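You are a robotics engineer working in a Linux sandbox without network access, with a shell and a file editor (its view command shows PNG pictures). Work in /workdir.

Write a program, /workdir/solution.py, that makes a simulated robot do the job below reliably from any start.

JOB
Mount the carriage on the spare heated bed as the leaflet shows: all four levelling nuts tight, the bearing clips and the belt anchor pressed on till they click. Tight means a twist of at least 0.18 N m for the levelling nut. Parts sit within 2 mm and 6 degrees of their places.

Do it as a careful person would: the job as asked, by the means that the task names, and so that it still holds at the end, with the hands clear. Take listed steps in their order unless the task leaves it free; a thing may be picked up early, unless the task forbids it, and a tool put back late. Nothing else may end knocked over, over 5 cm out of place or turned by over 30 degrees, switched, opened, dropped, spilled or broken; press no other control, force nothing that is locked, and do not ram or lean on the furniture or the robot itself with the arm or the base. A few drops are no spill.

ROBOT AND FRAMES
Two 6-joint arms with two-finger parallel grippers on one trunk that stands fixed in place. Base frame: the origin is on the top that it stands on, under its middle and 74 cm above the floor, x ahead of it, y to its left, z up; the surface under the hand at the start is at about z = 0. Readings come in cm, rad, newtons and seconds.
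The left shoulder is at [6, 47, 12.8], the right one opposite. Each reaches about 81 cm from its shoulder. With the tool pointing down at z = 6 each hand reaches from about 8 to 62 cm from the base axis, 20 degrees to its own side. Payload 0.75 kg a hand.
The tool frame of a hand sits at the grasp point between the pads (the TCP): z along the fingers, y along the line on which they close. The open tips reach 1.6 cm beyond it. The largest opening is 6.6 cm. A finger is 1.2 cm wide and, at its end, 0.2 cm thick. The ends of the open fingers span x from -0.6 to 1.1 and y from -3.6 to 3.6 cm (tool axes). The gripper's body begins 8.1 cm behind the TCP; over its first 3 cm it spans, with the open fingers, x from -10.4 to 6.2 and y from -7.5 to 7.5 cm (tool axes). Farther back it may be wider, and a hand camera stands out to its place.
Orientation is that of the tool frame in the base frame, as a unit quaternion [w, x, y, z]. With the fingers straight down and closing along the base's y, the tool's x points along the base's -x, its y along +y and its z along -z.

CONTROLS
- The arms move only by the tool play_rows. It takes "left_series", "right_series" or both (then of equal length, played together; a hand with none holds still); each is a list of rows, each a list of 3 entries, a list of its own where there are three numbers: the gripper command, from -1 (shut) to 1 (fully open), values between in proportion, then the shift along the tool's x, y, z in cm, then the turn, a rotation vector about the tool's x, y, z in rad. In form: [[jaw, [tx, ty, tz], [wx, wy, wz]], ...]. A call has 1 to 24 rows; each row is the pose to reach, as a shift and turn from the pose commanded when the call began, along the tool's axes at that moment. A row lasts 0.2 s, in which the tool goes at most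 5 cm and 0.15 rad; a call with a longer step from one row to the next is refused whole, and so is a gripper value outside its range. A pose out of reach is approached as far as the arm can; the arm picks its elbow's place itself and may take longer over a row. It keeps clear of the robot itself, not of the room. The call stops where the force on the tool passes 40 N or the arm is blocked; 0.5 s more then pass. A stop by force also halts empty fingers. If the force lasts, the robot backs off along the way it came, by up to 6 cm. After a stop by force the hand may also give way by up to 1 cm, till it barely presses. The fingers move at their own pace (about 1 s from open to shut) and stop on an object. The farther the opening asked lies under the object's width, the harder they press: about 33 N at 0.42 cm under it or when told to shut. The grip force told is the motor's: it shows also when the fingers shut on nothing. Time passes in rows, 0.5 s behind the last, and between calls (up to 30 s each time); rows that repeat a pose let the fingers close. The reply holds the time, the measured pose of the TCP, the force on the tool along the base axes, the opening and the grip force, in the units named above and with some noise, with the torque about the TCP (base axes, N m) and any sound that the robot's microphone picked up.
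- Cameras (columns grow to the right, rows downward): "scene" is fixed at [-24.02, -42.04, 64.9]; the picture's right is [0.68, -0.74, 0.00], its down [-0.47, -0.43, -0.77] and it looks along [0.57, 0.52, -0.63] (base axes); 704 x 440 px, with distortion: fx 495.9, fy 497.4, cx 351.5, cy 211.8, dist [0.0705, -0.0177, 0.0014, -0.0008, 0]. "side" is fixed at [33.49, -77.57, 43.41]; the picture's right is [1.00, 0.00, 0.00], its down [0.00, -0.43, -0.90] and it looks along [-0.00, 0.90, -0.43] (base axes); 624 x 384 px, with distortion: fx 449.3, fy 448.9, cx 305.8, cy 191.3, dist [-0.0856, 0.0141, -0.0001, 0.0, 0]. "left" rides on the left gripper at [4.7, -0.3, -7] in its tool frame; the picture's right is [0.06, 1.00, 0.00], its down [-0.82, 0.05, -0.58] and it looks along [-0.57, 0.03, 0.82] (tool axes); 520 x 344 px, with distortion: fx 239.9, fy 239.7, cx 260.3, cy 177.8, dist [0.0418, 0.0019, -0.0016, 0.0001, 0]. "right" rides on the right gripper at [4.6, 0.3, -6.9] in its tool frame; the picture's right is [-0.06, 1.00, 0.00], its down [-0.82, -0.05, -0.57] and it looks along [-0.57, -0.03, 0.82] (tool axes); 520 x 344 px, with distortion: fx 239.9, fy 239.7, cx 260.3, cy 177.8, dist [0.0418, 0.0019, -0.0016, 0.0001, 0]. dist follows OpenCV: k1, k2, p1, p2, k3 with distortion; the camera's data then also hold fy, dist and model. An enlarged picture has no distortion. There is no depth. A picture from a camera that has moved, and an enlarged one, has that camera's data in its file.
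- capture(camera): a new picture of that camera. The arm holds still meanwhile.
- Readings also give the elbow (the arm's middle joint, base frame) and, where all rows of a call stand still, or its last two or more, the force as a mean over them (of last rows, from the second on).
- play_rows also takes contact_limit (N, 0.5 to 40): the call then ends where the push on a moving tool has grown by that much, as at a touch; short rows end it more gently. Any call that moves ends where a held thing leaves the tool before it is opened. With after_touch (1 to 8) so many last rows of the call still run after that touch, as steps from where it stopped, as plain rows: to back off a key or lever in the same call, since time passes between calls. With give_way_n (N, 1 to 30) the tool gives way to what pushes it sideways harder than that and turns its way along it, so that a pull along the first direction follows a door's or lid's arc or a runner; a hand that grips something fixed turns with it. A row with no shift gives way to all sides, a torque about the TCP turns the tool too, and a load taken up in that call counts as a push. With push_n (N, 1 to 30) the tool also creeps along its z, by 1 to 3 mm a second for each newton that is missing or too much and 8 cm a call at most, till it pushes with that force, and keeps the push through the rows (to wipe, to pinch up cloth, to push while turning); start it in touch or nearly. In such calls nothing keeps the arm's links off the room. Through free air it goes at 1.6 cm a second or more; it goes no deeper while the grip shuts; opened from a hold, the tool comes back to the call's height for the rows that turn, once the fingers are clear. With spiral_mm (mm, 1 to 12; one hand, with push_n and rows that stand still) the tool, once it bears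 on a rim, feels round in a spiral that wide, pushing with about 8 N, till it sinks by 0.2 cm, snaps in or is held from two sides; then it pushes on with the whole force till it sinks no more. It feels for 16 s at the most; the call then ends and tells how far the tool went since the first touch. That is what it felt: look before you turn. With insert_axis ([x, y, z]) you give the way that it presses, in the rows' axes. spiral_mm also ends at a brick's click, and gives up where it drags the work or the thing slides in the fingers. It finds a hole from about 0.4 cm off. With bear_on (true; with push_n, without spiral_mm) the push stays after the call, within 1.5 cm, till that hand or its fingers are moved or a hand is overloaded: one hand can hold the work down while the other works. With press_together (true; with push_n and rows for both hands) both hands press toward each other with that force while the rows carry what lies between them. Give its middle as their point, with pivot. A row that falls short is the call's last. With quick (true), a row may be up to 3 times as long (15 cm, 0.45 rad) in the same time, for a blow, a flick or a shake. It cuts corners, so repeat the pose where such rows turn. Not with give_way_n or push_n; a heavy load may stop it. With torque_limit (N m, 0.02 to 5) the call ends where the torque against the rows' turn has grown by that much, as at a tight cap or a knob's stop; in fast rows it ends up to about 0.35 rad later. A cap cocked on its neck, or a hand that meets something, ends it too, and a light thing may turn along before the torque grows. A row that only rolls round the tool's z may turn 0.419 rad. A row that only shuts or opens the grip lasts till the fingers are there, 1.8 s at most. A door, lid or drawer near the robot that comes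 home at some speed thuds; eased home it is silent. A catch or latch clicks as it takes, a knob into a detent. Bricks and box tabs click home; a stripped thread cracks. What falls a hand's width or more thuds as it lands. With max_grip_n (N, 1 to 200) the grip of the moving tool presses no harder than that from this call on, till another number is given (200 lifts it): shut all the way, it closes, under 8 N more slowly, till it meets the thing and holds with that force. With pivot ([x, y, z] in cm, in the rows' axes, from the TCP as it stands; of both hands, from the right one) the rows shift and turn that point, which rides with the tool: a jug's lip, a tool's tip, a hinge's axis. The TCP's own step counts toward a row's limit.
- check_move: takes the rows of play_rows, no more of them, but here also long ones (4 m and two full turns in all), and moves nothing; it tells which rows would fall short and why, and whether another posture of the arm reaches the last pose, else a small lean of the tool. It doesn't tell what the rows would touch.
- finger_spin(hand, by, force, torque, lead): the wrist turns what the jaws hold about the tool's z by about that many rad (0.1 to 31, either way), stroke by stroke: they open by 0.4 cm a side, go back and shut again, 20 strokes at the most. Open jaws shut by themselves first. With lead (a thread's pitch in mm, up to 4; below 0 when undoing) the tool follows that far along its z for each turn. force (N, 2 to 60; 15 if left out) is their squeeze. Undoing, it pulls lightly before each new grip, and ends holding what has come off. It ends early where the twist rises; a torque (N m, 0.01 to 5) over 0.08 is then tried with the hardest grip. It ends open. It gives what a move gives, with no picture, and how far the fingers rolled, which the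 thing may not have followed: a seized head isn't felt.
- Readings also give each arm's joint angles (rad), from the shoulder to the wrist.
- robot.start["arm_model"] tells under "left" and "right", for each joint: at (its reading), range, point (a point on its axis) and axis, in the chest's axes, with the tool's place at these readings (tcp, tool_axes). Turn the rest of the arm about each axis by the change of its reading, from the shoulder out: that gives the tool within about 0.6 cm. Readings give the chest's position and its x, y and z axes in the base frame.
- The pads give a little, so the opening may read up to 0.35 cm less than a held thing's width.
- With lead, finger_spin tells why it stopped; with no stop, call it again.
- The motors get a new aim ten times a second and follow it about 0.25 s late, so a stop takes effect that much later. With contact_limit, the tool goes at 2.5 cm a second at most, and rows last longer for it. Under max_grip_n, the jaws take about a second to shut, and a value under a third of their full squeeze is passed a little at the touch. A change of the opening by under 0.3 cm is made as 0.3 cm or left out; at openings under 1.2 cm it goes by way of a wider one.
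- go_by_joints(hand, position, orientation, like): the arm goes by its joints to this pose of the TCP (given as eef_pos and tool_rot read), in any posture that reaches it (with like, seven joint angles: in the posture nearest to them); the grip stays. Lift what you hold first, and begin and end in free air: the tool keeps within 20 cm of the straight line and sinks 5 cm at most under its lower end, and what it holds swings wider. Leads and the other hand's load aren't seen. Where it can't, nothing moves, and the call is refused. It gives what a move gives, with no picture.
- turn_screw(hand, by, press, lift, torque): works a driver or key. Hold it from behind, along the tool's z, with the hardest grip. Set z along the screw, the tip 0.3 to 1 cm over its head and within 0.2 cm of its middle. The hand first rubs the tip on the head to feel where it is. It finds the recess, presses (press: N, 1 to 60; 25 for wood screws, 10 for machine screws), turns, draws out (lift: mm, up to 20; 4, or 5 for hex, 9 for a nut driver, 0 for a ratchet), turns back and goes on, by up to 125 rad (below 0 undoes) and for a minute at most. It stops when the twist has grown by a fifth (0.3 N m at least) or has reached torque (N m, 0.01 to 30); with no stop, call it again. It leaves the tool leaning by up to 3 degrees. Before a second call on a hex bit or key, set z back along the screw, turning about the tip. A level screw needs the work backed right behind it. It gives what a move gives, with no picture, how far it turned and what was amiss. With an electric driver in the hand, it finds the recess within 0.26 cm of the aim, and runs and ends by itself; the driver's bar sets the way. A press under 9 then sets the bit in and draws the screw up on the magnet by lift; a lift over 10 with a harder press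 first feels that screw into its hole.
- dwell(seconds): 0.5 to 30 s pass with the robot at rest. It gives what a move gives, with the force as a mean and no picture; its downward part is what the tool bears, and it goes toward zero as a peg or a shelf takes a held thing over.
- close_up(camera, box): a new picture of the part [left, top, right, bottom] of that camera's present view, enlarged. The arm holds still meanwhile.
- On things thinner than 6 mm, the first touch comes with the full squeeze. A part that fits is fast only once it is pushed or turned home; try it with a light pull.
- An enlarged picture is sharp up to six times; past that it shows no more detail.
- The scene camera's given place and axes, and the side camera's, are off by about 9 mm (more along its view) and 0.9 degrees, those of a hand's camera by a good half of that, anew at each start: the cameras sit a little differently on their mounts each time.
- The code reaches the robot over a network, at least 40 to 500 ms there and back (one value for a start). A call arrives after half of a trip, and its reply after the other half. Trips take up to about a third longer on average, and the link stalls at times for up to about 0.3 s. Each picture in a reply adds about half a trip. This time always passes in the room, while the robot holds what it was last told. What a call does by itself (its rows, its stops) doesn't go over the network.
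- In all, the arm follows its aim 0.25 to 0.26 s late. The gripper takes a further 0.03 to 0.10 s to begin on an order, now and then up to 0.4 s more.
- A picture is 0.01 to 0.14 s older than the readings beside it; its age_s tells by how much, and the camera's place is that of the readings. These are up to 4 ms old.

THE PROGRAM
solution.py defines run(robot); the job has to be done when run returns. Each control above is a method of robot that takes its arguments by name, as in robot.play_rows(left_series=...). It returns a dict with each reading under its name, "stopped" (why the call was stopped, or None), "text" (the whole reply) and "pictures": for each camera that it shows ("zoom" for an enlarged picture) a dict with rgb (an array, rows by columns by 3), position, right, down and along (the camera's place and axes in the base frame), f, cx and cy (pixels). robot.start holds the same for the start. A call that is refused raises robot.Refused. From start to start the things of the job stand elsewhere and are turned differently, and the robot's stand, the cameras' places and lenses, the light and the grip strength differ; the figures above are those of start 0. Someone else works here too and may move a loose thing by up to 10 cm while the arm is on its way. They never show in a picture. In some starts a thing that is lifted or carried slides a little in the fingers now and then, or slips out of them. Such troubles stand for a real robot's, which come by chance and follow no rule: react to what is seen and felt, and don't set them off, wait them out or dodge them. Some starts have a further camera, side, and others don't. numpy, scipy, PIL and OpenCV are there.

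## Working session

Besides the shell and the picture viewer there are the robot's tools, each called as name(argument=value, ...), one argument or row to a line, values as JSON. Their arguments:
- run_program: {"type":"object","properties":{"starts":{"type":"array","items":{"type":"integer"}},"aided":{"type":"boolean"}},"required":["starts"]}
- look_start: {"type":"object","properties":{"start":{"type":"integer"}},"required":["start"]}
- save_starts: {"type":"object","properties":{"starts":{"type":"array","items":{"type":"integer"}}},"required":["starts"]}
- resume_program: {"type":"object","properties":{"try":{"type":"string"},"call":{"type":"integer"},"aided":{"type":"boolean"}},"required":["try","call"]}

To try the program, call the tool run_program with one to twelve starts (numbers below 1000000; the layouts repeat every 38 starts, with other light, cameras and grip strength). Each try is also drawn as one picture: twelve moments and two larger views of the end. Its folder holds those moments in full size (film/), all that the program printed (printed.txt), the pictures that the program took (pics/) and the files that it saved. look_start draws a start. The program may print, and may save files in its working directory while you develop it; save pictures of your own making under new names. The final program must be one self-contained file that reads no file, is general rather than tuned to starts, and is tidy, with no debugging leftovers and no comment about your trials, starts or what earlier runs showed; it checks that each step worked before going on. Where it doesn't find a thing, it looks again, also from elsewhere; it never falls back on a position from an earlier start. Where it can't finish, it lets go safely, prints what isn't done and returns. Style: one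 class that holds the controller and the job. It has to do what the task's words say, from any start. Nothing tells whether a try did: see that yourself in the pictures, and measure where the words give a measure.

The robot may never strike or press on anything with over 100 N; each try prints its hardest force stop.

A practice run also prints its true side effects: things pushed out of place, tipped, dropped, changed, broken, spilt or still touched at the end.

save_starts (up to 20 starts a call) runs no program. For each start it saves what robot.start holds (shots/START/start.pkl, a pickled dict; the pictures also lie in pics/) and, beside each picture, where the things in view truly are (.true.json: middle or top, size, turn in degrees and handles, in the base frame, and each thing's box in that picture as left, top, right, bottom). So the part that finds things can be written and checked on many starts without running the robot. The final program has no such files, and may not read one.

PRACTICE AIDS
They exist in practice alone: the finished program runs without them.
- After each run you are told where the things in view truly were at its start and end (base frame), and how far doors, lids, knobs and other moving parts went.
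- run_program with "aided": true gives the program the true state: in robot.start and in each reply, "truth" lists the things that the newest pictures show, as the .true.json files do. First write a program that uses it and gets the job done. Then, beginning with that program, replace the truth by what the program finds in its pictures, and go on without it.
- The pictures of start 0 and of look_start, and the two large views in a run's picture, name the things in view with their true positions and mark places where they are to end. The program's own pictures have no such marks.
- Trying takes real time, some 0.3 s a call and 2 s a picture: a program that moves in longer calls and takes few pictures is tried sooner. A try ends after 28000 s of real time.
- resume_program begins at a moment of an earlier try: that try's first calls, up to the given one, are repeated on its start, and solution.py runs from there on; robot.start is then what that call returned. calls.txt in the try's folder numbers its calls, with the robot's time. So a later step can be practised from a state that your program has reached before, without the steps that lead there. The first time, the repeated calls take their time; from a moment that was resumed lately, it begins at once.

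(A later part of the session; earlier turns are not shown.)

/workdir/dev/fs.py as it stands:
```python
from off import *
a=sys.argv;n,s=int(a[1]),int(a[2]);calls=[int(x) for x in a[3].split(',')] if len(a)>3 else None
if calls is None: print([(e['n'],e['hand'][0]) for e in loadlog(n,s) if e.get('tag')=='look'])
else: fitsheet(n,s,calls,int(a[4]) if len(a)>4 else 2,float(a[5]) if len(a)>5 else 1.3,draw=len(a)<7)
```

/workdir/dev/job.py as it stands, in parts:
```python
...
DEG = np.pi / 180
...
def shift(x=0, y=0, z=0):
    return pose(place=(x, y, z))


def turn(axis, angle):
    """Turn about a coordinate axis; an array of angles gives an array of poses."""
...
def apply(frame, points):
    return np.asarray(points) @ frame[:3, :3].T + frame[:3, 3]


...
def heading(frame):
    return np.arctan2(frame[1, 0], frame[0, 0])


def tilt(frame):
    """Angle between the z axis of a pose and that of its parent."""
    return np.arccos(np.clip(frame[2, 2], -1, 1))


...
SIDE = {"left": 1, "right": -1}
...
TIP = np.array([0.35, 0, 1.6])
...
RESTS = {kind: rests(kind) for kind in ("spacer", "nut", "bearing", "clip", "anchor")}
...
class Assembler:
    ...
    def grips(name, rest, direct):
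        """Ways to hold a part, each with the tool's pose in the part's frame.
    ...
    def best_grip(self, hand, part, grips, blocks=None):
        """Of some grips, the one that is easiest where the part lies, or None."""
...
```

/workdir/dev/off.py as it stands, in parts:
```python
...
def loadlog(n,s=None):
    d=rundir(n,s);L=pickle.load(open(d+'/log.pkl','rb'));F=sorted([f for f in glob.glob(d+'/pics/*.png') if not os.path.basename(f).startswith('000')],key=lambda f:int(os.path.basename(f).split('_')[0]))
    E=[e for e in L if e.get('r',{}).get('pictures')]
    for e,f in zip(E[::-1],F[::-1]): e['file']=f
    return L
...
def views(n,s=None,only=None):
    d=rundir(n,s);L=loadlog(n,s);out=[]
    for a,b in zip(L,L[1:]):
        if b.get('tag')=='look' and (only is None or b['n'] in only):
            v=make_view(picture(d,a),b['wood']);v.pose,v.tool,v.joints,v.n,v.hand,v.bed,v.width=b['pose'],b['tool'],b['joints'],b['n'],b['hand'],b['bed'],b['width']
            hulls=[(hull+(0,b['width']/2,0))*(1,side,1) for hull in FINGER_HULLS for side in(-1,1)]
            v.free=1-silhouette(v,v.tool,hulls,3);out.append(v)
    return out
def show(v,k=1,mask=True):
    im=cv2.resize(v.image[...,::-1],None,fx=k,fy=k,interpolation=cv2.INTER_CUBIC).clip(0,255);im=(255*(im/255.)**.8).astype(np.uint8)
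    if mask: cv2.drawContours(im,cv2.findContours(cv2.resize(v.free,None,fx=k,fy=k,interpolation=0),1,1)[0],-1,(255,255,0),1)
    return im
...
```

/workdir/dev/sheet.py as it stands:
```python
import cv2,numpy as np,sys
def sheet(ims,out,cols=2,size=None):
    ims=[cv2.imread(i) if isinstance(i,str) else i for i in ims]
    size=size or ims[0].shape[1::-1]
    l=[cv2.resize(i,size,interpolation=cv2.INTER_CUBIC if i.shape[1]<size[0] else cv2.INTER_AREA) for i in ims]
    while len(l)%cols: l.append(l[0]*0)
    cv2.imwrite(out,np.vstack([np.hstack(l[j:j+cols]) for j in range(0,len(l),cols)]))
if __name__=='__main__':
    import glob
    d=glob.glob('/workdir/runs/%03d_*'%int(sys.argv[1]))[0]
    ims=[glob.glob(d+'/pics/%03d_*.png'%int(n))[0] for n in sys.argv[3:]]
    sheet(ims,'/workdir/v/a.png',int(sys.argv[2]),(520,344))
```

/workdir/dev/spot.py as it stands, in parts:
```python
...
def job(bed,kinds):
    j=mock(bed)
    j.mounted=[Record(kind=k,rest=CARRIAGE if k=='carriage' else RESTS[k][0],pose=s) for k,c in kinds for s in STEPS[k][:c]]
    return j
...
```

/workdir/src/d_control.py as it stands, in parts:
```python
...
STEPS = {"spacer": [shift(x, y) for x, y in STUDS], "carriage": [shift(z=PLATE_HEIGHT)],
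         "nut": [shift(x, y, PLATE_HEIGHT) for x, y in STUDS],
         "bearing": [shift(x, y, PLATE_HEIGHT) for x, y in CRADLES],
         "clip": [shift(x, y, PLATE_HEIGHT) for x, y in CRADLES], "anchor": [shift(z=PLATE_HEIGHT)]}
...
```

```bash
cd /workdir; for f in runs/057_start*/dev.txt; do echo; echo "== $f"; grep -E "DROP|FALLEN|DRAG|GAVE|== fitted|SEARCH|AMISS|SLIP the|missed|ASTRAY|picked" $f | python -c "
import sys,re
on=False;out=''
for l in sys.stdin:
    n=l[1:].split()[0];t=l.split('] ',1)[1].strip()
    t=re.sub(r'(\d\.\d)\d+',r'\1',t);t=re.sub(r'\s+',' ',t).replace('[ ','[').replace(' ]',']')
    if t.startswith('DROP') or (t.startswith('AMISS') and not on): on=True;out+='\n%s '%n
    if not on: continue
    if t.startswith('FALLEN'): t='F'+t.split(' ',2)[2].split(']')[0]+']'
    elif t.startswith('DRAGGED'): t='->'+t.split(' ',1)[1].split(']')[0]+']'
    elif t.startswith('DRAG'): t='DRAG@%s'%n+re.findall(r'\[.*?\]',t)[0]+('T' if 'True' in t else 'no')+re.findall(r'\[.*?\]',t)[2]
    elif t.startswith('SEARCH'): t='S'
    elif t.startswith('picked'): t='p'
    elif t.startswith('ASTRAY'): t='A'
    elif t.startswith('missed'): t='m'+t.split()[1]
    elif t.startswith('GAVE'): t='GAVE UP';on=False
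    elif t.startswith('=='): t='OK';on=False
    out+=t+' '
print('\n'.join(l[:520] for l in out.split('\n') if l))"; done
```

```text
== runs/057_start268/dev.txt
316 DROP nut [-6.0 -3.7 6.2] F[-6.0 -3.7 3.1] p OK 
634 DROP nut [-6.3 5.4 6.3] DRAG@678[-6.3 5.8 3.]T[-6.4 5.8 3.8] ->[-1.9 4.7 2.5] F[-5.8 6.6 2.2] F[-5.9 6.4 2.1] F[-5.9 6.5 2.2] F[-5.9 6.5 2.2] p OK 
1233 DROP bearing [-5.7 3.1 6.1] F[-4.9 3.2 2.1] F[-5.1 3.4 2.1] F[-4.9 3.1 2.1] F[-4.9 3.2 2.1] DRAG@1374[-4.9 3.2 2.9]T[-5.2 3.0 3.9] ->[-0.3 4.0 1.2] F[-4.9 3.5 2.1] F[-4.8 3.5 2.1] p p OK 
1533 AMISS bearing p p OK 
1762 DROP clip [-5.5 3.7 5.2] F[-5.9 0.7 2.0] F[-6.2 0.6 2.0] p p p p OK 
2046 DROP anchor [-2.1 2.5 5.7] F[-2. 2.5 -0.0] DRAG@2085[-2. 2.5 1.0]T[-2.1 2.4 2.2] ->[-0.7 3.3 2.2] DRAG@2142[-0.5 3.4 1.9]T[-0.5 3.4 2.2] ->[-0.1 3.6 2.2] F[-0.3 3.6 0.0] p p OK 

== runs/057_start269/dev.txt
811 DROP nut [2.9 -3.0 6.5] F[-0.8 -3.8 0.0] DRAG@834[-0.8 -3.8 0.5]T[-0.8 -3.8 1.0] ->[-0.5 -3.8 1.0] F[-0.4 -3.9 0.1] DRAG@864[-0.4 -3.9 0.6]T[-0.5 -4.0 1.0] ->[-0.2 -4.0 1.0] F[-0.1 -3.9 0.0] p AMISS nut p p A p A p A p A p A p A p A p A p A p GAVE UP 
1491 DROP bearing [-7.7 3.6 5.6] F[-7.8 3.6 -0.] m0.0 DRAG@1555[-7.5 4.5 0.7]T[-7.3 4.5 2.1] ->[-9.6 1.1 0.0] F[-2.2 2.7 2.1] F[-0.8 -4.6 2.2] p OK 
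2357 DROP clip [5.1 3.7 5.8] DRAG@2404[5.2 3.3 3.5]T[5.1 3.2 4.6] ->[4.6 3. 4.5] DRAG@2452[5.2 3.1 3.8]T[5.2 3.1 4.5] ->[1.3 3.9 2.8] F[5.3 3.3 2.0] DRAG@2475[5.3 3.3 3.0]T[5.2 3.3 4.1] ->[1.3 3.9 1.9] F[5.3 3.3 2.0] DRAG@2501[5.3 3.3 3.0]T[5.2 3.2 4.1] ->[6.7 1.8 4.0] F[5.4 3.3 2.1] DRAG@2521[5.4 3.3 3.0]T[5.2 3.3 4.1] ->[6.6 1.9 4.1] F[5.5 3.2 2.1] DRAG@2544[5.5 3.2 3.0]T[5.3 3.3 4.1] ->[6.7 1.9 4.0] F[5.2 3.2 2.1] p p DRAG@2775[5.2 3.2 3.0]T[5.2 3.2 4.1] ->[1.2 3.9 2.1] F[5.5 3.2 2.1] DRAG@2801[5.5 3.2 3.0]T[5.5
4241 DROP anchor [-0.6 1.1 5.2] F[-0.4 3.0 0.0] DRAG@4332[-0.5 3.0 1.7]T[-0.5 3.0 1.9] ->[-0.1 3.6 1.9] DRAG@4380[-0.0 3.7 1.5]T[-0.1 3.7 1.9] ->[0.0 4.0 1.9] DRAG@4428[0. 4.0 1.4]T[-0.1 3.9 1.9] ->[-0.4 3.5 1.9] S DRAG@4560[-0.2 3.5 1.7]T[-0.1 3.5 1.9] ->[0.2 4. 1.9] F[0.0 4.1 0.0] DRAG@4653[0.0 4.1 1.8]T[0. 4.0 1.9] ->[-0.4 3.5 1.9] DRAG@4701[-0.4 3.4 1.5]T[-0.4 3.3 1.9] ->[-0.1 3.6 1.9] DRAG@4749[-0.1 3.7 1.5]T[-0.1 3.7 1.9] ->[0.0 4.0 1.8] S F[0.1 4.1 0.0] DRAG@4893[0.1 4.1 1.7]T[0.1 4.1 1.9] ->[-0.5 3.4 1.9] D

== runs/057_start270/dev.txt
281 DROP nut [-6.0 -6.8 6.4] F[-6. -6.9 2.3] p OK 
978 DROP bearing [-7.9 -1.3 5.5] F[-7.8 -1.4 0.0] p OK 
1165 AMISS bearing p p OK 
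1491 DROP clip [4.0 -1.6 5.4] F[1.8 -4.5 -0.1] DRAG@1518[1.8 -4.5 0.8]no[1.9 -4.4 0.4] F[1.8 -4.4 -0.0] DRAG@1542[1.8 -4.4 0.8]no[2.1 -4.2 0.3] F[1.8 -4.4 -0.0] DRAG@1575[1.8 -4.4 0.8]no[2. -4.2 0.4] F[1.9 -4.2 -0.0] DRAG@1602[1.9 -4.2 0.8]no[2.1 -4.1 0.5] S F[-2.5 -0.5 2.1] p p p p p OK 
1923 DROP anchor [-1.1 2.3 6.0] F[-1.1 4.3 -0.0] F[-1.0 4.4 -0.0] DRAG@2006[-1.2 4.3 1.8]T[-1.1 4.4 1.9] ->[-0.2 4.2 1.9] DRAG@2055[-0.1 3.9 1.6]T[-0.0 3.9 1.9] ->[0.2 3.9 1.9] DRAG@2101[0.3 3.7 1.5]T[0.2 3.7 1.8] ->[-0.3 3.6 1.9] S F[-0.2 3.7 -0.0] p p p S p p GAVE UP 

== runs/057_start271/dev.txt
320 DROP nut [-8.3 -6.7 6.3] F[-8.5 -2.6 0.0] p AMISS nut p p OK 
1037 DROP bearing [-5.2 -3.3 5.8] F[-5.0 -3.4 2.2] p p OK 
1373 DROP clip [3.7 5.7 5.2] F[3.8 5.8 2.0] p OK 
1644 DROP anchor [-0.7 0.6 6.2] F[-0.9 3.5 -0.] DRAG@1729[-0.8 3.5 1.8]T[-0.8 3.6 1.9] ->[-0.2 3.8 1.8] DRAG@1781[-0.3 3.7 1.5]T[-0.3 3.6 1.9] ->[-0.1 3.7 1.9] F[-0.0 3.9 0.0] p S S S GAVE UP 

== runs/057_start272/dev.txt
699 DROP nut [-13.1 2.2 6.2] p OK 
1293 AMISS bearing p p OK 
1412 DROP bearing [5.3 -3.4 5.6] F[5.3 -3.3 2.2] m2.9 p p OK 
1565 DROP clip [-6.0 0.7 5.5] F[-9.9 0.5 -0.0] p p p p OK 
2072 DROP anchor [-2.1 4.1 5.9] F[-2.0 3.7 -0.0] F[-2.1 3.7 -0.0] DRAG@2203[-1.9 3.7 2.]T[-1.9 3.7 2.2] ->[-0.3 3.9 2.2] F[-0.2 3.8 -0.1] p p OK 

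== runs/057_start273/dev.txt
315 DROP nut [-9.6 -2.7 6.6] F[-9.5 -2.9 0.0] p OK 
551 DROP nut [8.2 3.0 5.6] F[8.5 2.9 0.0] p OK 
1216 DROP bearing [-5.5 -1.1 5.9] F[-1.6 -0.0 2.2] p OK 
1422 AMISS bearing p p OK 
1539 DROP clip [-5.3 -1.8 5.4] F[-5.1 -0.2 2.1] F[-5.1 -0.2 2.1] p p p OK 
1973 DROP anchor [-1.2 2.1 5.8] F[-1.0 4.0 0.0] F[-1.0 4.0 0.] DRAG@2079[-1.1 3.9 1.7]T[-1.1 3.9 1.9] ->[-0.2 4.0 1.9] DRAG@2128[-0.3 4.0 1.5]T[-0.3 4.0 1.9] ->[-0.3 4.0 1.9] DRAG@2181[-0.1 3.8 1.5]T[0.0 3.8 1.9] ->[0.2 4.0 1.9] S F[0.3 4.1 0.0] F[0.2 4.0 0.0] DRAG@2359[0.2 4.0 1.7]T[0.3 4.1 1.9] ->[-0.4 3.5 1.9] DRAG@2408[-0.6 3.5 1.5]T[-0.5 3.5 1.8] ->[-0.1 3.8 1.9] DRAG@2457[-0.1 3.8 1.4]T[-0.1 3.7 1.9] ->[0.2 4.0 1.9] F[0.3 4.1 0.] F[0.4 4.1 0.0] DRAG@2542[0.4 4.1 0.9]T[0.4 4.0 1.9] ->[-0.3 3.5 1.9] F[-0.2 3.6 

== runs/057_start274/dev.txt
289 DROP nut [-8.8 -7.7 6.3] DRAG@329[-8.2 -6.9 4.4]T[-8.1 -6.7 4.0] ->[-8.7 -2.5 2.1] F[-8.9 -5.1 0.1] m0.0 m0.0 DRAG@433[-8.1 -3.3 1.4]T[-8.0 -3.3 1.0] ->[-9.6 -0.4 1.0] F[-9.8 -0.2 0.0] p AMISS nut p p OK 
929 AMISS nut p p p p p p p AMISS nut p p p p p p p p p p p GAVE UP 
1572 DROP nut [-3.7 1.5 5.8] F[-3.6 1.1 3.0] F[-3.5 0.9 3.0] DRAG@1685[-3.6 0.8 2.6]T[-3.8 0.4 3.7] ->[-0.2 3.8 1.8] DRAG@1734[-1.1 2.4 1.5]T[-1.6 2.2 3.0] ->[-1.6 2.3 3.0] DRAG@1785[-1.4 2.8 1.4]T[-1.3 2.8 1.0] ->[0.0 3.8 1.0] F[0.2 3.8 0.0] p OK 
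2379 AMISS bearing p p OK 
2541 DROP bearing [4.2 -2.7 6.3] F[4.2 -2.3 2.2] F[4.2 -2.3 2.2] F[4.5 -2.3 2.2] F[4.4 -2.3 2.2] DRAG@2754[4.4 -2.3 2.9]T[3.6 -2.5 4.3] ->[0.6 -3.6 1.6] S S S S S GAVE UP 
3208 DROP clip [-3.9 -0.3 5.7] F[-3.9 -0.5 2.1] p OK 
3546 DROP anchor [-0.1 0.1 6.3] F[-0.3 5.1 0.1] p p p p OK 

== runs/057_start275/dev.txt
475 DROP nut [6.9 8.3 5.9] F[7. 8.3 2.2] p OK 
662 DROP nut [-7.5 3.1 6.8] DRAG@706[-7.7 3.2 1.5]no[-7.7 3.2 1.0] F[-8.6 3.5 0.0] DRAG@731[-8.6 3.4 0.6]T[-8.6 3.3 1.1] ->[-8.9 0.4 1.1] DRAG@772[-9.0 0.2 0.5]T[-8.8 0.1 1.0] ->[-8.9 0.1 1.0] F[-9.1 0.2 0.0] p OK 
1218 DROP bearing [4.8 3.7 6.5] F[5.4 3.4 2.2] F[5.5 3.3 2.1] F[5.3 3.7 2.2] p p OK 
1745 DROP clip [4.3 -2.0 5.4] F[-0.0 -2.8 -0.1] F[-0.0 -2.8 -0.] DRAG@1875[0.1 -2.9 0.3]T[0.1 -3.0 0.6] ->[-0.4 -4.0 0.5] DRAG@1911[-0.0 -0.0 2.6]T[-0.2 -0.1 3.6] ->[0. -3.9 1.7] S S S S p A p A p A p p S A p GAVE UP 
2571 DROP anchor [-1.0 1.7 5.7] DRAG@2628[-1.0 3.1 1.8]T[-0.9 3.1 1.9] ->[-0.0 3.8 1.9] DRAG@2674[-0.2 3.7 1.5]T[-0.1 3.6 1.9] ->[0.1 3.9 1.9] DRAG@2723[0.0 4.0 1.6]T[0.1 4.0 1.9] ->[-0.6 3.3 1.8] S DRAG@2850[-0.4 3.1 1.6]T[-0.4 3.1 1.8] ->[-0.0 3.6 1.9] DRAG@2895[-0.2 3.6 1.5]T[-0.1 3.5 1.9] ->[0.0 3.7 1.8] DRAG@2940[-0.0 3.8 1.5]T[0.0 3.8 1.8] ->[0.3 4.0 1.9] F[0.3 4.0 0.0] DRAG@3024[0.4 4.1 1.8]T[0.5 4.1 1.9] ->[-0.4 3.5 1.8] DRAG@3070[-0.7 3.4 1.5]T[-0.7 3.4 1.9] ->[-0.2 3.8 1.8] DRAG@3115[-0.2 3.7 1.5]T[-0.2 3

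== runs/057_start276/dev.txt
806 DROP nut [-6.6 7.5 6.3] F[-6.5 7.5 2.2] A p p OK 
1137 DROP nut [8.7 -8.2 6.6] p AMISS nut p p p p p OK 
1649 AMISS bearing p p OK 
1751 DROP bearing [7.3 -3.1 5.4] F[10.9 -3.1 0.0] p p OK 
1961 DROP clip [5.1 3.4 5.6] F[5.5 6.2 2.1] p p p p OK 
2289 DROP anchor [-2.0 3.7 5.2] F[-2.1 3.8 -0.0] F[-1.9 4.0 -0.0] DRAG@2410[-2.0 3.9 2.1]T[-2.0 3.8 2.1] ->[-0.2 4. 2.1] F[-0.0 4.1 -0.1] DRAG@2497[-0.0 4.0 2.1]T[0.0 4.1 2.1] ->[0.1 3.8 2.2] F[0.0 3.5 -0.1] DRAG@2537[0.0 3.5 0.9]T[-0.0 3.4 2.1] ->[-0.0 3.4 2.1] F[-0.1 4.0 -0.0] p p OK 

== runs/057_start277/dev.txt
326 DROP nut [-7.6 -7.1 6.6] F[-7.5 -7.1 2.2] p OK 
528 DROP nut [6.5 -0.0 6.8] F[6.5 -0.1 2.3] p OK 
1017 AMISS bearing p p OK 
1181 DROP bearing [-5.5 3.0 5.8] F[-5. 3.4 2.1] F[-4.9 3.4 2.1] p p OK 
1621 DROP clip [-7.3 5.4 6.2] F[-9.4 4.7 -0.0] p p p p OK 
1893 DROP anchor [-0.1 -0.0 5.4] F[-2.4 0.1 2.2] p p p OK 
```

```bash
cd /workdir; awk -F'[][ ]' '$2>=470 && $2<=1575' runs/057_start274/dev.txt | grep -E "picked|misfit|AMISS|found|stop |== fit|SET|GAVE|NOTE" | cut -c1-150 | head -60
```

```text
[484 794s] stop 0.88 [0. 0.] [-0.01 -0.01 -0.88]
[492 803s] misfit nut 1.00/102 [ 0.06 -0.02  0.06  0.29 -0.76  0.  ]
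[492 803s] AMISS nut
[502 816s] picked nut [37.32  8.13  3.37] [0.25 0.   1.89] 3.23 left (0, 0) [0. 0. 0.] [-0.03 -0.08 -0.01]
[503 818s] SET ASIDE nut
[533 872s] picked nut [ 36.64 -14.42   0.13] [0.33 0.   1.99] 3.23 right (-20, 0) [0. 0. 0.] [-0.07 -0.07 -0.09]
[547 894s] stop 0.86 [0. 0.] [-0.2  -0.08 -0.84]
[557 905s] misfit nut 0.79/177 [-0.06 -0.04  0.5  -0.03 -0.55 -0.  ]
[671 1100s] == fitted nut
[678 1116s] found nut [16.11 -0.11  0.08] [3.35 3.35 1.  ]
[680 1118s] found nut [16.08 -0.1   0.07] [3.35 3.35 1.  ]
[692 1134s] picked nut [16.08 -0.1   0.07] [0.12 0.   1.9 ] 3.23 right (0, 0) [ 0.  0. -0.] [-0.01 -0.18  0.  ]
[712 1169s] found nut [17.98  0.03  0.06] [3.35 3.35 1.  ]
[716 1178s] found nut [17.96  0.02  0.12] [3.35 3.35 1.  ]
[718 1181s] found nut [17.97  0.05  0.08] [3.35 3.35 1.  ]
[731 1198s] picked nut [17.97  0.05  0.08] [0.12 0.   2.02] 3.21 right (0, 0) [ 0.  0. -0.] [-0.1  -0.16  0.12]
[751 1233s] found nut [18.01 -0.11  0.07] [3.35 3.35 1.  ]
[755 1242s] found nut [17.96 -0.14  0.13] [3.35 3.35 1.  ]
[757 1245s] found nut [17.98 -0.13  0.09] [3.35 3.35 1.  ]
[766 1257s] picked nut [17.98 -0.13  0.09] [0.34 0.   2.  ] 3.21 right (0, 0) [ 0.  0. -0.] [0.03 0.03 0.1 ]
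[786 1293s] found nut [18.05 -0.19  0.05] [3.35 3.35 1.  ]
[790 1302s] found nut [18.02 -0.19  0.09] [3.35 3.35 1.  ]
[792 1305s] found nut [18.04 -0.18  0.09] [3.35 3.35 1.  ]
[802 1319s] picked nut [18.04 -0.18  0.09] [0.17 0.   2.01] 3.19 right (0, 0) [ 0.  0. -0.] [-0.02 -0.14  0.11]
[822 1354s] found nut [18.07  0.03  0.01] [3.35 3.35 1.  ]
[826 1363s] found nut [18.04 -0.    0.08] [3.35 3.35 1.  ]
[828 1365s] found nut [18.03  0.    0.09] [3.35 3.35 1.  ]
[836 1377s] NOTE play_rows {'stopped': 'stopped in row 2 (right hand): the held thing left the tool; the commanded pose is now the measured one'}
[838 1379s] picked nut [18.03  0.    0.09] [0.15 0.   1.71] 3.19 right (0, 0) [ 0.  0. -0.] [-0.01 -0.16 -0.19]
[873 1439s] NOTE play_rows {'stopped': 'stopped in row 2 (right hand): the held thing left the tool; the commanded pose is now the measured one'}
[875 1441s] picked nut [18.06  0.07  0.11] [0.26 0.   1.97] 3.19 right (0, 0) [ 0.  0. -0.] [-0.03 -0.03  0.07]
[904 1489s] NOTE play_rows {'stopped': 'stopped in row 2 (left hand): the held thing left the tool; the commanded pose is now the measured one'}
[906 1491s] picked nut [16.25 -0.18  0.09] [0.38 0.   2.  ] 3.19 left (0, 0) [0. 0. 0.] [ 0.21 -0.03  0.1 ]
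[921 1513s] stop 0.97 [0. 0.] [ 0.04 -0.04 -0.97]
[929 1522s] misfit nut 1.00/96 [-0.02  0.08  0.14 -0.41  0.34  0.  ]
[929 1522s] AMISS nut
[937 1534s] NOTE play_rows {'stopped': 'stopped in row 2 (left hand): the held thing left the tool; the commanded pose is now the measured one'}
[939 1536s] picked nut [22.43 28.25  3.36] [0.19 0.   2.  ] 3.19 left (0, 0) [0. 0. 0.] [-0.03  0.13  0.1 ]
[940 1538s] SET ASIDE nut
[959 1573s] found nut [15.93  0.07  0.09] [3.35 3.35 1.  ]
[961 1576s] found nut [15.94  0.05  0.06] [3.35 3.35 1.  ]
[967 1585s] NOTE play_rows {'stopped': 'stopped in row 2 (right hand): the held thing left the tool; the commanded pose is now the measured one'}
[969 1587s] picked nut [15.94  0.05  0.06] [0.2  0.   1.95] 3.19 right (0, 0) [ 0.  0. -0.] [-0.12 -0.07  0.05]
[989 1622s] found nut [18.14  0.01  0.02] [3.35 3.35 1.  ]
[993 1631s] found nut [18.09 -0.02  0.09] [3.35 3.35 1.  ]
[995 1633s] found nut [18.1   0.01  0.09] [3.35 3.35 1.  ]
[1004 1646s] NOTE play_rows {'stopped': 'stopped in row 2 (right hand): the held thing left the tool; the commanded pose is now the measured one'}
[1006 1648s] picked nut [18.1   0.01  0.09] [0.27 0.   1.72] 3.19 right (0, 0) [ 0.  0. -0.] [ 0.05 -0.04 -0.18]
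[1025 1682s] found nut [18.13  0.02  0.06] [3.35 3.35 1.  ]
[1029 1691s] found nut [18.11  0.02  0.11] [3.35 3.35 1.  ]
[1031 1694s] found nut [18.1   0.    0.07] [3.35 3.35 1.  ]
[1039 1705s] NOTE play_rows {'stopped': 'stopped in row 2 (right hand): the held thing left the tool; the commanded pose is now the measured one'}
[1041 1706s] picked nut [18.1   0.    0.07] [0.28 0.   2.  ] 3.19 right (0, 0) [ 0.  0. -0.] [ 0.02 -0.02  0.1 ]
[1060 1740s] found nut [18.13 -0.01  0.01] [3.35 3.35 1.  ]
[1064 1750s] found nut [18.09 -0.03  0.1 ] [3.35 3.35 1.  ]
[1066 1752s] found nut [18.09 -0.02  0.1 ] [3.35 3.35 1.  ]
[1074 1763s] NOTE play_rows {'stopped': 'stopped in row 2 (right hand): the held thing left the tool; the commanded pose is now the measured one'}
[1076 1765s] picked nut [18.09 -0.02  0.1 ] [0.39 0.   1.94] 3.19 right (0, 0) [ 0.  0. -0.] [0.07 0.08 0.04]
[1113 1827s] picked nut [18.12 -0.03  0.12] [0.19 0.   1.97] 3.19 right (0, 0) [ 0.  0. -0.] [-0.01 -0.11  0.07]
[1143 1877s] NOTE play_rows {'stopped': 'stopped in row 2 (left hand): the held thing left the tool; the commanded pose is now the measured one'}
```

```bash
cd /workdir; awk -F'[][ ]' '$2>=890 && $2<=1130' runs/057_start269/dev.txt | grep -E "picked|misfit|AMISS|found|stop |== fit|SET|GAVE|NOTE|ASTRAY" | cut -c1-150 | head -24; echo; awk -F'[][ ]' '$2>=1800' runs/057_start271/dev.txt | grep -vE "trim|feel" | cut -c1-150 | head; echo;  awk -F'[][ ]' '$2>=2200' runs/057_start270/dev.txt | grep -vE "trim|feel" | cut -c1-150 | head -30
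```

```text
[904 1400s] picked nut [38.53  7.84  1.26] [0.3  0.   2.06] 3.3 left (0, 0) [0. 0. 0.] [-0.04 -0.07  0.16]
[919 1422s] stop 0.95 [0. 0.] [-0.   -0.01 -0.95]
[926 1430s] misfit nut 0.98/95 [ 0.03  0.05  0.12  0.08  0.16 -0.  ]
[926 1430s] AMISS nut
[934 1440s] picked nut [42.11 17.89  3.25] [0.22 0.   1.96] 3.3 left (0, 0) [0. 0. 0.] [0.11 0.02 0.06]
[935 1442s] SET ASIDE nut
[952 1468s] found nut [18.17  0.17  0.05] [3.35 3.35 1.  ]
[959 1487s] found nut [18.12  0.24  0.15] [3.35 3.35 1.  ]
[961 1489s] found nut [18.13  0.27  0.11] [3.35 3.35 1.  ]
[970 1501s] picked nut [18.13  0.27  0.11] [0.09 0.   1.74] 3.18 right (0, 0) [ 0.  0. -0.] [-0.08 -0.2  -0.16]
[988 1531s] found nut [18.14  0.03  0.13] [3.35 3.35 1.  ]
[990 1534s] found nut [18.1   0.08  0.16] [3.35 3.35 1.  ]
[998 1544s] ASTRAY [ 0.1  -0.02  0.01] -0.23718965046576934
[1004 1558s] found nut [18.16 -0.05  0.18] [3.35 3.35 1.  ]
[1006 1561s] found nut [18.15 -0.05  0.13] [3.35 3.35 1.  ]
[1015 1572s] picked nut [18.15 -0.05  0.13] [0.12 0.   1.76] 3.18 right (0, 0) [ 0.  0. -0.] [-0.08 -0.17 -0.14]
[1033 1602s] found nut [17.8   0.05  0.14] [3.35 3.35 1.  ]
[1035 1605s] found nut [17.82  0.09  0.23] [3.35 3.35 1.  ]
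[1042 1614s] ASTRAY [0.21 0.01 0.02] -0.11777618152528935
[1048 1627s] found nut [17.82 -0.02  0.19] [3.35 3.35 1.  ]
[1050 1630s] found nut [17.82 -0.01  0.13] [3.35 3.35 1.  ]
[1059 1641s] picked nut [17.82 -0.01  0.13] [0.25 0.   2.04] 3.21 right (0, 0) [ 0.  0. -0.] [ 0.02 -0.05  0.14]
[1077 1671s] found nut [18.    0.14  0.13] [3.35 3.35 1.  ]
[1079 1674s] found nut [18.    0.16  0.19] [3.35 3.35 1.  ]

[1801 3218s] found anchor [26.14 17.79  1.22] [2.48 2.18 1.88]
[1810 3232s] picked anchor [26.14 17.79  1.22] [-0.04  0.    2.54] 2.41 left (20, 270) [0. 0. 0.] [-0.01 -0.05  0.1 ]
[1830 3274s] found anchor [16.03  1.87 -0.02] [2.48 2.18 1.88]
[1839 3291s] found anchor [16.09  1.9   0.04] [2.48 2.18 1.88]
[1844 3301s] found anchor [16.09  1.9   0.13] [2.48 2.18 1.88]
[1855 3326s] found anchor [16.11  1.9   0.06] [2.48 2.18 1.88]
[1855 3326s] SEARCH anchor
[1891 3414s] found anchor [16.09  1.89  0.06] [2.48 2.18 1.88]
[1898 3434s] found anchor [16.07  1.89  0.05] [2.48 2.18 1.88]
[1907 3450s] found anchor [16.1   1.88  0.05] [2.48 2.18 1.88]

[2206 3679s] picked anchor [31.27  7.79  1.16] [0.66 0.   2.5 ] 2.41 left (-20, 90) [0. 0. 0.] [0.03 0.09 0.06]
[2233 3735s] found anchor [18.    2.36  0.09] [2.48 2.18 1.88]
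[2237 3741s] found anchor [17.93  2.25  0.12] [2.48 2.18 1.88]
[2239 3743s] found anchor [17.94  2.3   0.13] [2.48 2.18 1.88]
[2250 3757s] picked anchor [17.94  2.3   0.13] [0.16 0.   2.11] 2.41 right (0, 90) [0. 0. 0.] [-0.11 -0.09 -0.22]
[2279 3815s] found anchor [17.79  1.9   0.11] [2.48 2.18 1.88]
[2283 3820s] found anchor [17.82  1.9   0.14] [2.48 2.18 1.88]
[2285 3822s] found anchor [17.81  1.9   0.13] [2.48 2.18 1.88]
[2296 3837s] picked anchor [17.81  1.9   0.13] [0.1  0.   2.31] 2.41 right (0, 90) [0. 0. 0.] [-0.1  -0.17 -0.01]
[2325 3895s] found anchor [17.82  2.01  0.11] [2.48 2.18 1.88]
[2329 3900s] found anchor [17.84  1.98  0.12] [2.48 2.18 1.88]
[2340 3923s] found anchor [17.89  1.84  0.1 ] [2.48 2.18 1.88]
[2340 3923s] SEARCH anchor
[2373 3995s] found anchor [17.9   1.87  0.05] [2.48 2.18 1.88]
[2380 4012s] found anchor [17.82  1.98  0.12] [2.48 2.18 1.88]
[2382 4014s] found anchor [17.83  1.99  0.12] [2.48 2.18 1.88]
[2393 4029s] picked anchor [17.83  1.99  0.12] [0.25 0.   2.26] 2.41 right (0, 90) [0. 0. 0.] [-0.13  0.02 -0.07]
[2413 4065s] found anchor [17.86  1.92  0.03] [2.48 2.18 1.88]
[2424 4088s] found anchor [17.8   2.07  0.11] [2.48 2.18 1.88]
[2428 4094s] found anchor [17.81  2.07  0.14] [2.48 2.18 1.88]
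[2430 4096s] found anchor [17.79  2.07  0.12] [2.48 2.18 1.88]
[2442 4112s] picked anchor [17.79  2.07  0.12] [0.22 0.   2.17] 2.41 right (0, 90) [0. 0. 0.] [-0.04 -0.06 -0.16]
[2455 4130s] GAVE UP anchor no anchor could be picked up
```

```bash
cd /workdir/dev; cat > rg.py <<'E'
from spot import job
from off import *
import time
n,s=57,int(sys.argv[1])
L=loadlog(n,s);bed=[e for e in L if e.get('tag')=='look'][-1]['bed'];print(bed[:3,3])
j=job(bed,[(k,len(v)) for k,v in STEPS.items() if k!='anchor']);j.bare=np.ones((181,181),bool)
for ri in (1,2,3):
  rest=RESTS['anchor'][ri];G=j.grips('anchor',rest,True);print(rest.size,rest.side)
  for xy in [(18,2),(16,2),(18,-6),(24,-10)]:
    print(xy,{h:''.join('#' if j.best_grip(h,Record(pose=shift(*xy)@turn(Z,a*DEG)),G) else '.' for a in range(0,360,10)) for h in SIDE})
E
OMP_NUM_THREADS=1 python rg.py 270;  python fs.py 57 271 1830,1839,1844,1855,1891,1898 3 0.9
```

```text
[34.98  8.2   1.1 ]
[2.48 2.18 1.88] 270
(18, 2) {'left': '................##.######......#####', 'right': '######...............####......##.##'}
(16, 2) {'left': '...............####.#.##........#.##', 'right': '######................#.............'}
(18, -6) {'left': '................##.###.#....##.#....', 'right': '##########......########....######.#'}
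(24, -10) {'left': '...................###########......', 'right': '############......###############.##'}
[2.18 1.88 2.48] 0
(18, 2) {'left': '......###########.....#####.........', 'right': '............#####.....##.########...'}
(16, 2) {'left': '......####.#.##........#.##.........', 'right': '.............#.............######...'}
(18, -6) {'left': '......#########...#####.............', 'right': '##....#########...#######.##########'}
(24, -10) {'left': '..........###########...............', 'right': '###......###############.###########'}
[2.48 1.88 2.18] 270
(18, 2) {'left': '................##.#######.....#####', 'right': '######...............#####.....##.##'}
(16, 2) {'left': '...............####.#.##........#.##', 'right': '######................#.............'}
(18, -6) {'left': '................##.#####...#####....', 'right': '##########......########...#######.#'}
(24, -10) {'left': '...................###########......', 'right': '############......###############.##'}
```

View /workdir/v/a.png

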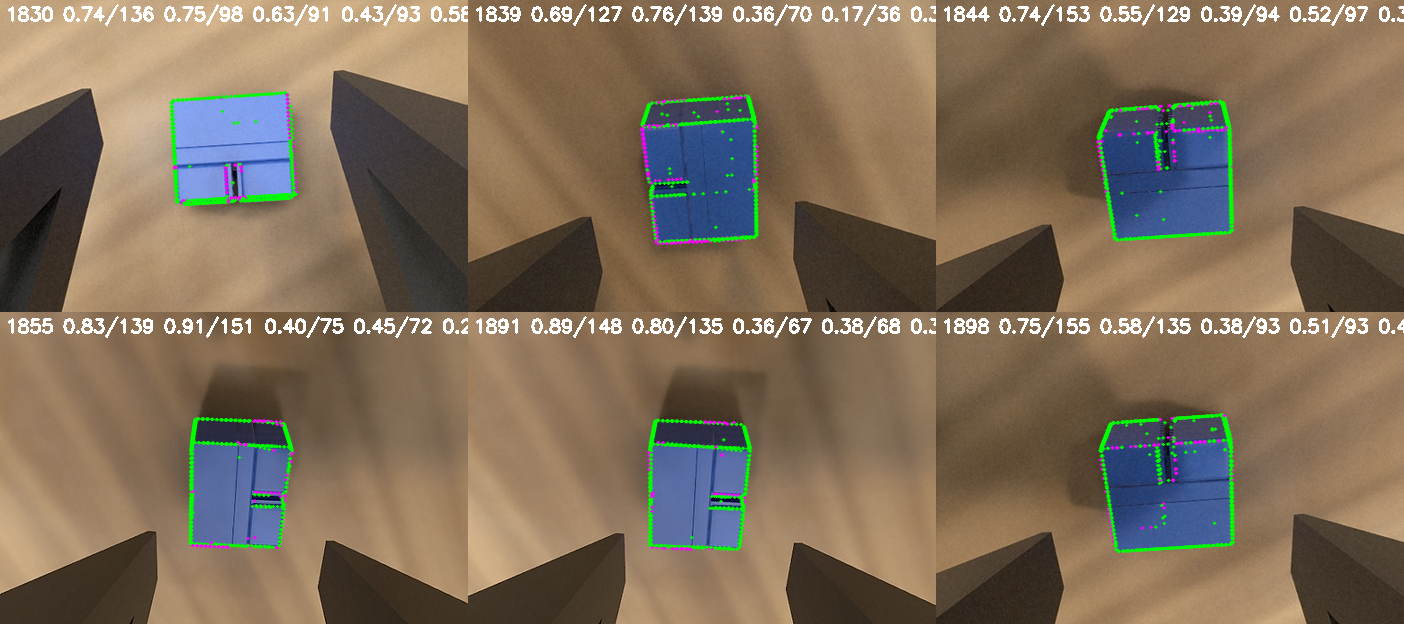

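```bash
cd /workdir/dev; cat > rg2.py <<'E'
from spot import job
from off import *
n,s=57,271
L=loadlog(n,s);bed=[e for e in L if e.get('tag')=='look'][-1]['bed'];print(bed[:3,3])
j=job(bed,[(k,len(v)) for k,v in STEPS.items() if k!='anchor']);j.bare=np.ones((181,181),bool)
for v in views(n,s,[1830,1839,1844,1855,1891,1898,1907]):
    F=[e for e in L if e.get('tag')=='fit' and e['view']==v.n]
    tip=apply(v.tool,TIP)
    print(v.n,v.hand,tip,'lean %.0f head %.0f'%(180-tilt(v.tool)/DEG,heading(v.tool)/DEG),['%.2f/%d %.0f'%(e['score'],e['count'],heading(e['pose'])/DEG) for e in F])
rest=RESTS['anchor'][1]
for d in (True,False):
  G=j.grips('anchor',rest,d)
  print({h:''.join('#' if j.best_grip(h,Record(pose=shift(16.1,1.9)@turn(Z,a*DEG)),G) else '.' for a in range(0,360,10)) for h in SIDE})
E
OMP_NUM_THREADS=1 python rg2.py; sed -n '1828,1858p' ../runs/057_start271/calls.txt | cut -c1-100 | head -40
```

```text
[30.09 17.82  1.1 ]
1830 right [15.7   1.83  4.72] lean 38 head 150 ['0.74/136 60', '0.75/98 -120', '0.63/91 60', '0.43/93 60', '0.58/74 -120', '0.53/64 60', '0.74/136 60']
1839 right [16.07  1.65  4.74] lean 0 head -120 ['0.69/127 -120', '0.76/139 60', '0.36/70 -121', '0.17/36 59', '0.33/70 59', '0.16/35 61', '0.42/89 60']
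1844 right [16.06  1.76  4.65] lean 0 head -30 ['0.74/153 60', '0.55/129 -120', '0.39/94 60', '0.52/97 60', '0.38/70 -120', '0.52/113 60', '0.72/149 60']
1855 left [16.1   1.95  4.93] lean 0 head 60 ['0.83/139 -120', '0.91/151 60', '0.40/75 -119', '0.45/72 151', '0.21/44 50', '0.37/69 60', '0.38/70 60']
1891 left [16.26  1.83  4.92] lean 0 head 60 ['0.89/148 60', '0.80/135 -120', '0.36/67 -119', '0.38/68 61', '0.37/69 60', '0.17/35 57', '0.42/77 61']
1898 right [16.14  1.73  4.58] lean 0 head -30 ['0.75/155 60', '0.58/135 -120', '0.38/93 60', '0.51/93 -120', '0.49/90 60', '0.49/106 60', '0.75/156 60']
1907 right [15.99  1.59  4.52] lean 0 head -120 ['0.69/134 -120', '0.85/159 60', '0.25/53 60', '0.19/38 -119', '0.45/95 60', '0.16/37 60', '0.45/95 60']
{'left': '...########.........#.##........#.##', 'right': '###########...........#.............'}
{'left': '####################################', 'right': '####################################'}
1828 3272.6 s play_rows
1829 3274.1 s play_rows
1830 3274.4 s close_up
1831 3276.4 s play_rows
1832 3276.6 s close_up
1833 3278.9 s play_rows
1834 3282.6 s play_rows
1835 3282.8 s capture
1836 3286.3 s play_rows
1837 3289.2 s play_rows
1838 3290.8 s play_rows
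1839 3291.0 s close_up
1840 3293.3 s play_rows
1841 3296.2 s play_rows
1842 3299.0 s play_rows
1843 3300.7 s play_rows
1844 3301.0 s close_up
1845 3303.1 s play_rows
1846 3303.4 s close_up
1847 3305.8 s play_rows
1848 3307.7 s play_rows
1849 3308.0 s capture
1850 3312.8 s play_rows
1851 3317.0 s play_rows
1852 3320.6 s play_rows
1853 3324.2 s play_rows
1854 3325.8 s play_rows
1855 3326.0 s close_up
1856 3328.0 s play_rows
1857 3331.3 s play_rows
1858 3334.2 s play_rows
```

```bash
cd /workdir/dev; python fs.py 57 271 1832,1846,1900 3 0.9; cp ../v/a.png ../v/b.png; awk -F'[][ ]' '$2>=4332 && $2<=4332' ../runs/057_start269/dev.txt | head -2; python - <<'E'
from off import *
V=[v for v in views(57,269,range(4660,4700))];print([(v.n,int(v.focal[0])) for v in V])
sheet([show(v,0.9,False) for v in V if v.focal[0]>800][:6],'/workdir/v/a.png',3)
E
```

```text
[4332 6444s]   feel 0.62 0.34 [31.54  7.41] [-2.2, 5.1, 4.1]
[4332 6444s] DRAG left [-0.54  3.08  1.7 ] [-1.24  0.82 -0.  ] True [-0.58  3.01  1.92]
[(4660, 965), (4661, 965), (4662, 965), (4665, 239), (4666, 439), (4667, 964), (4668, 964), (4669, 964), (4673, 239), (4674, 438), (4676, 239), (4677, 438), (4681, 239), (4682, 438), (4683, 964), (4684, 964), (4685, 964), (4688, 239), (4689, 438), (4690, 964), (4691, 964), (4692, 964)]
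```

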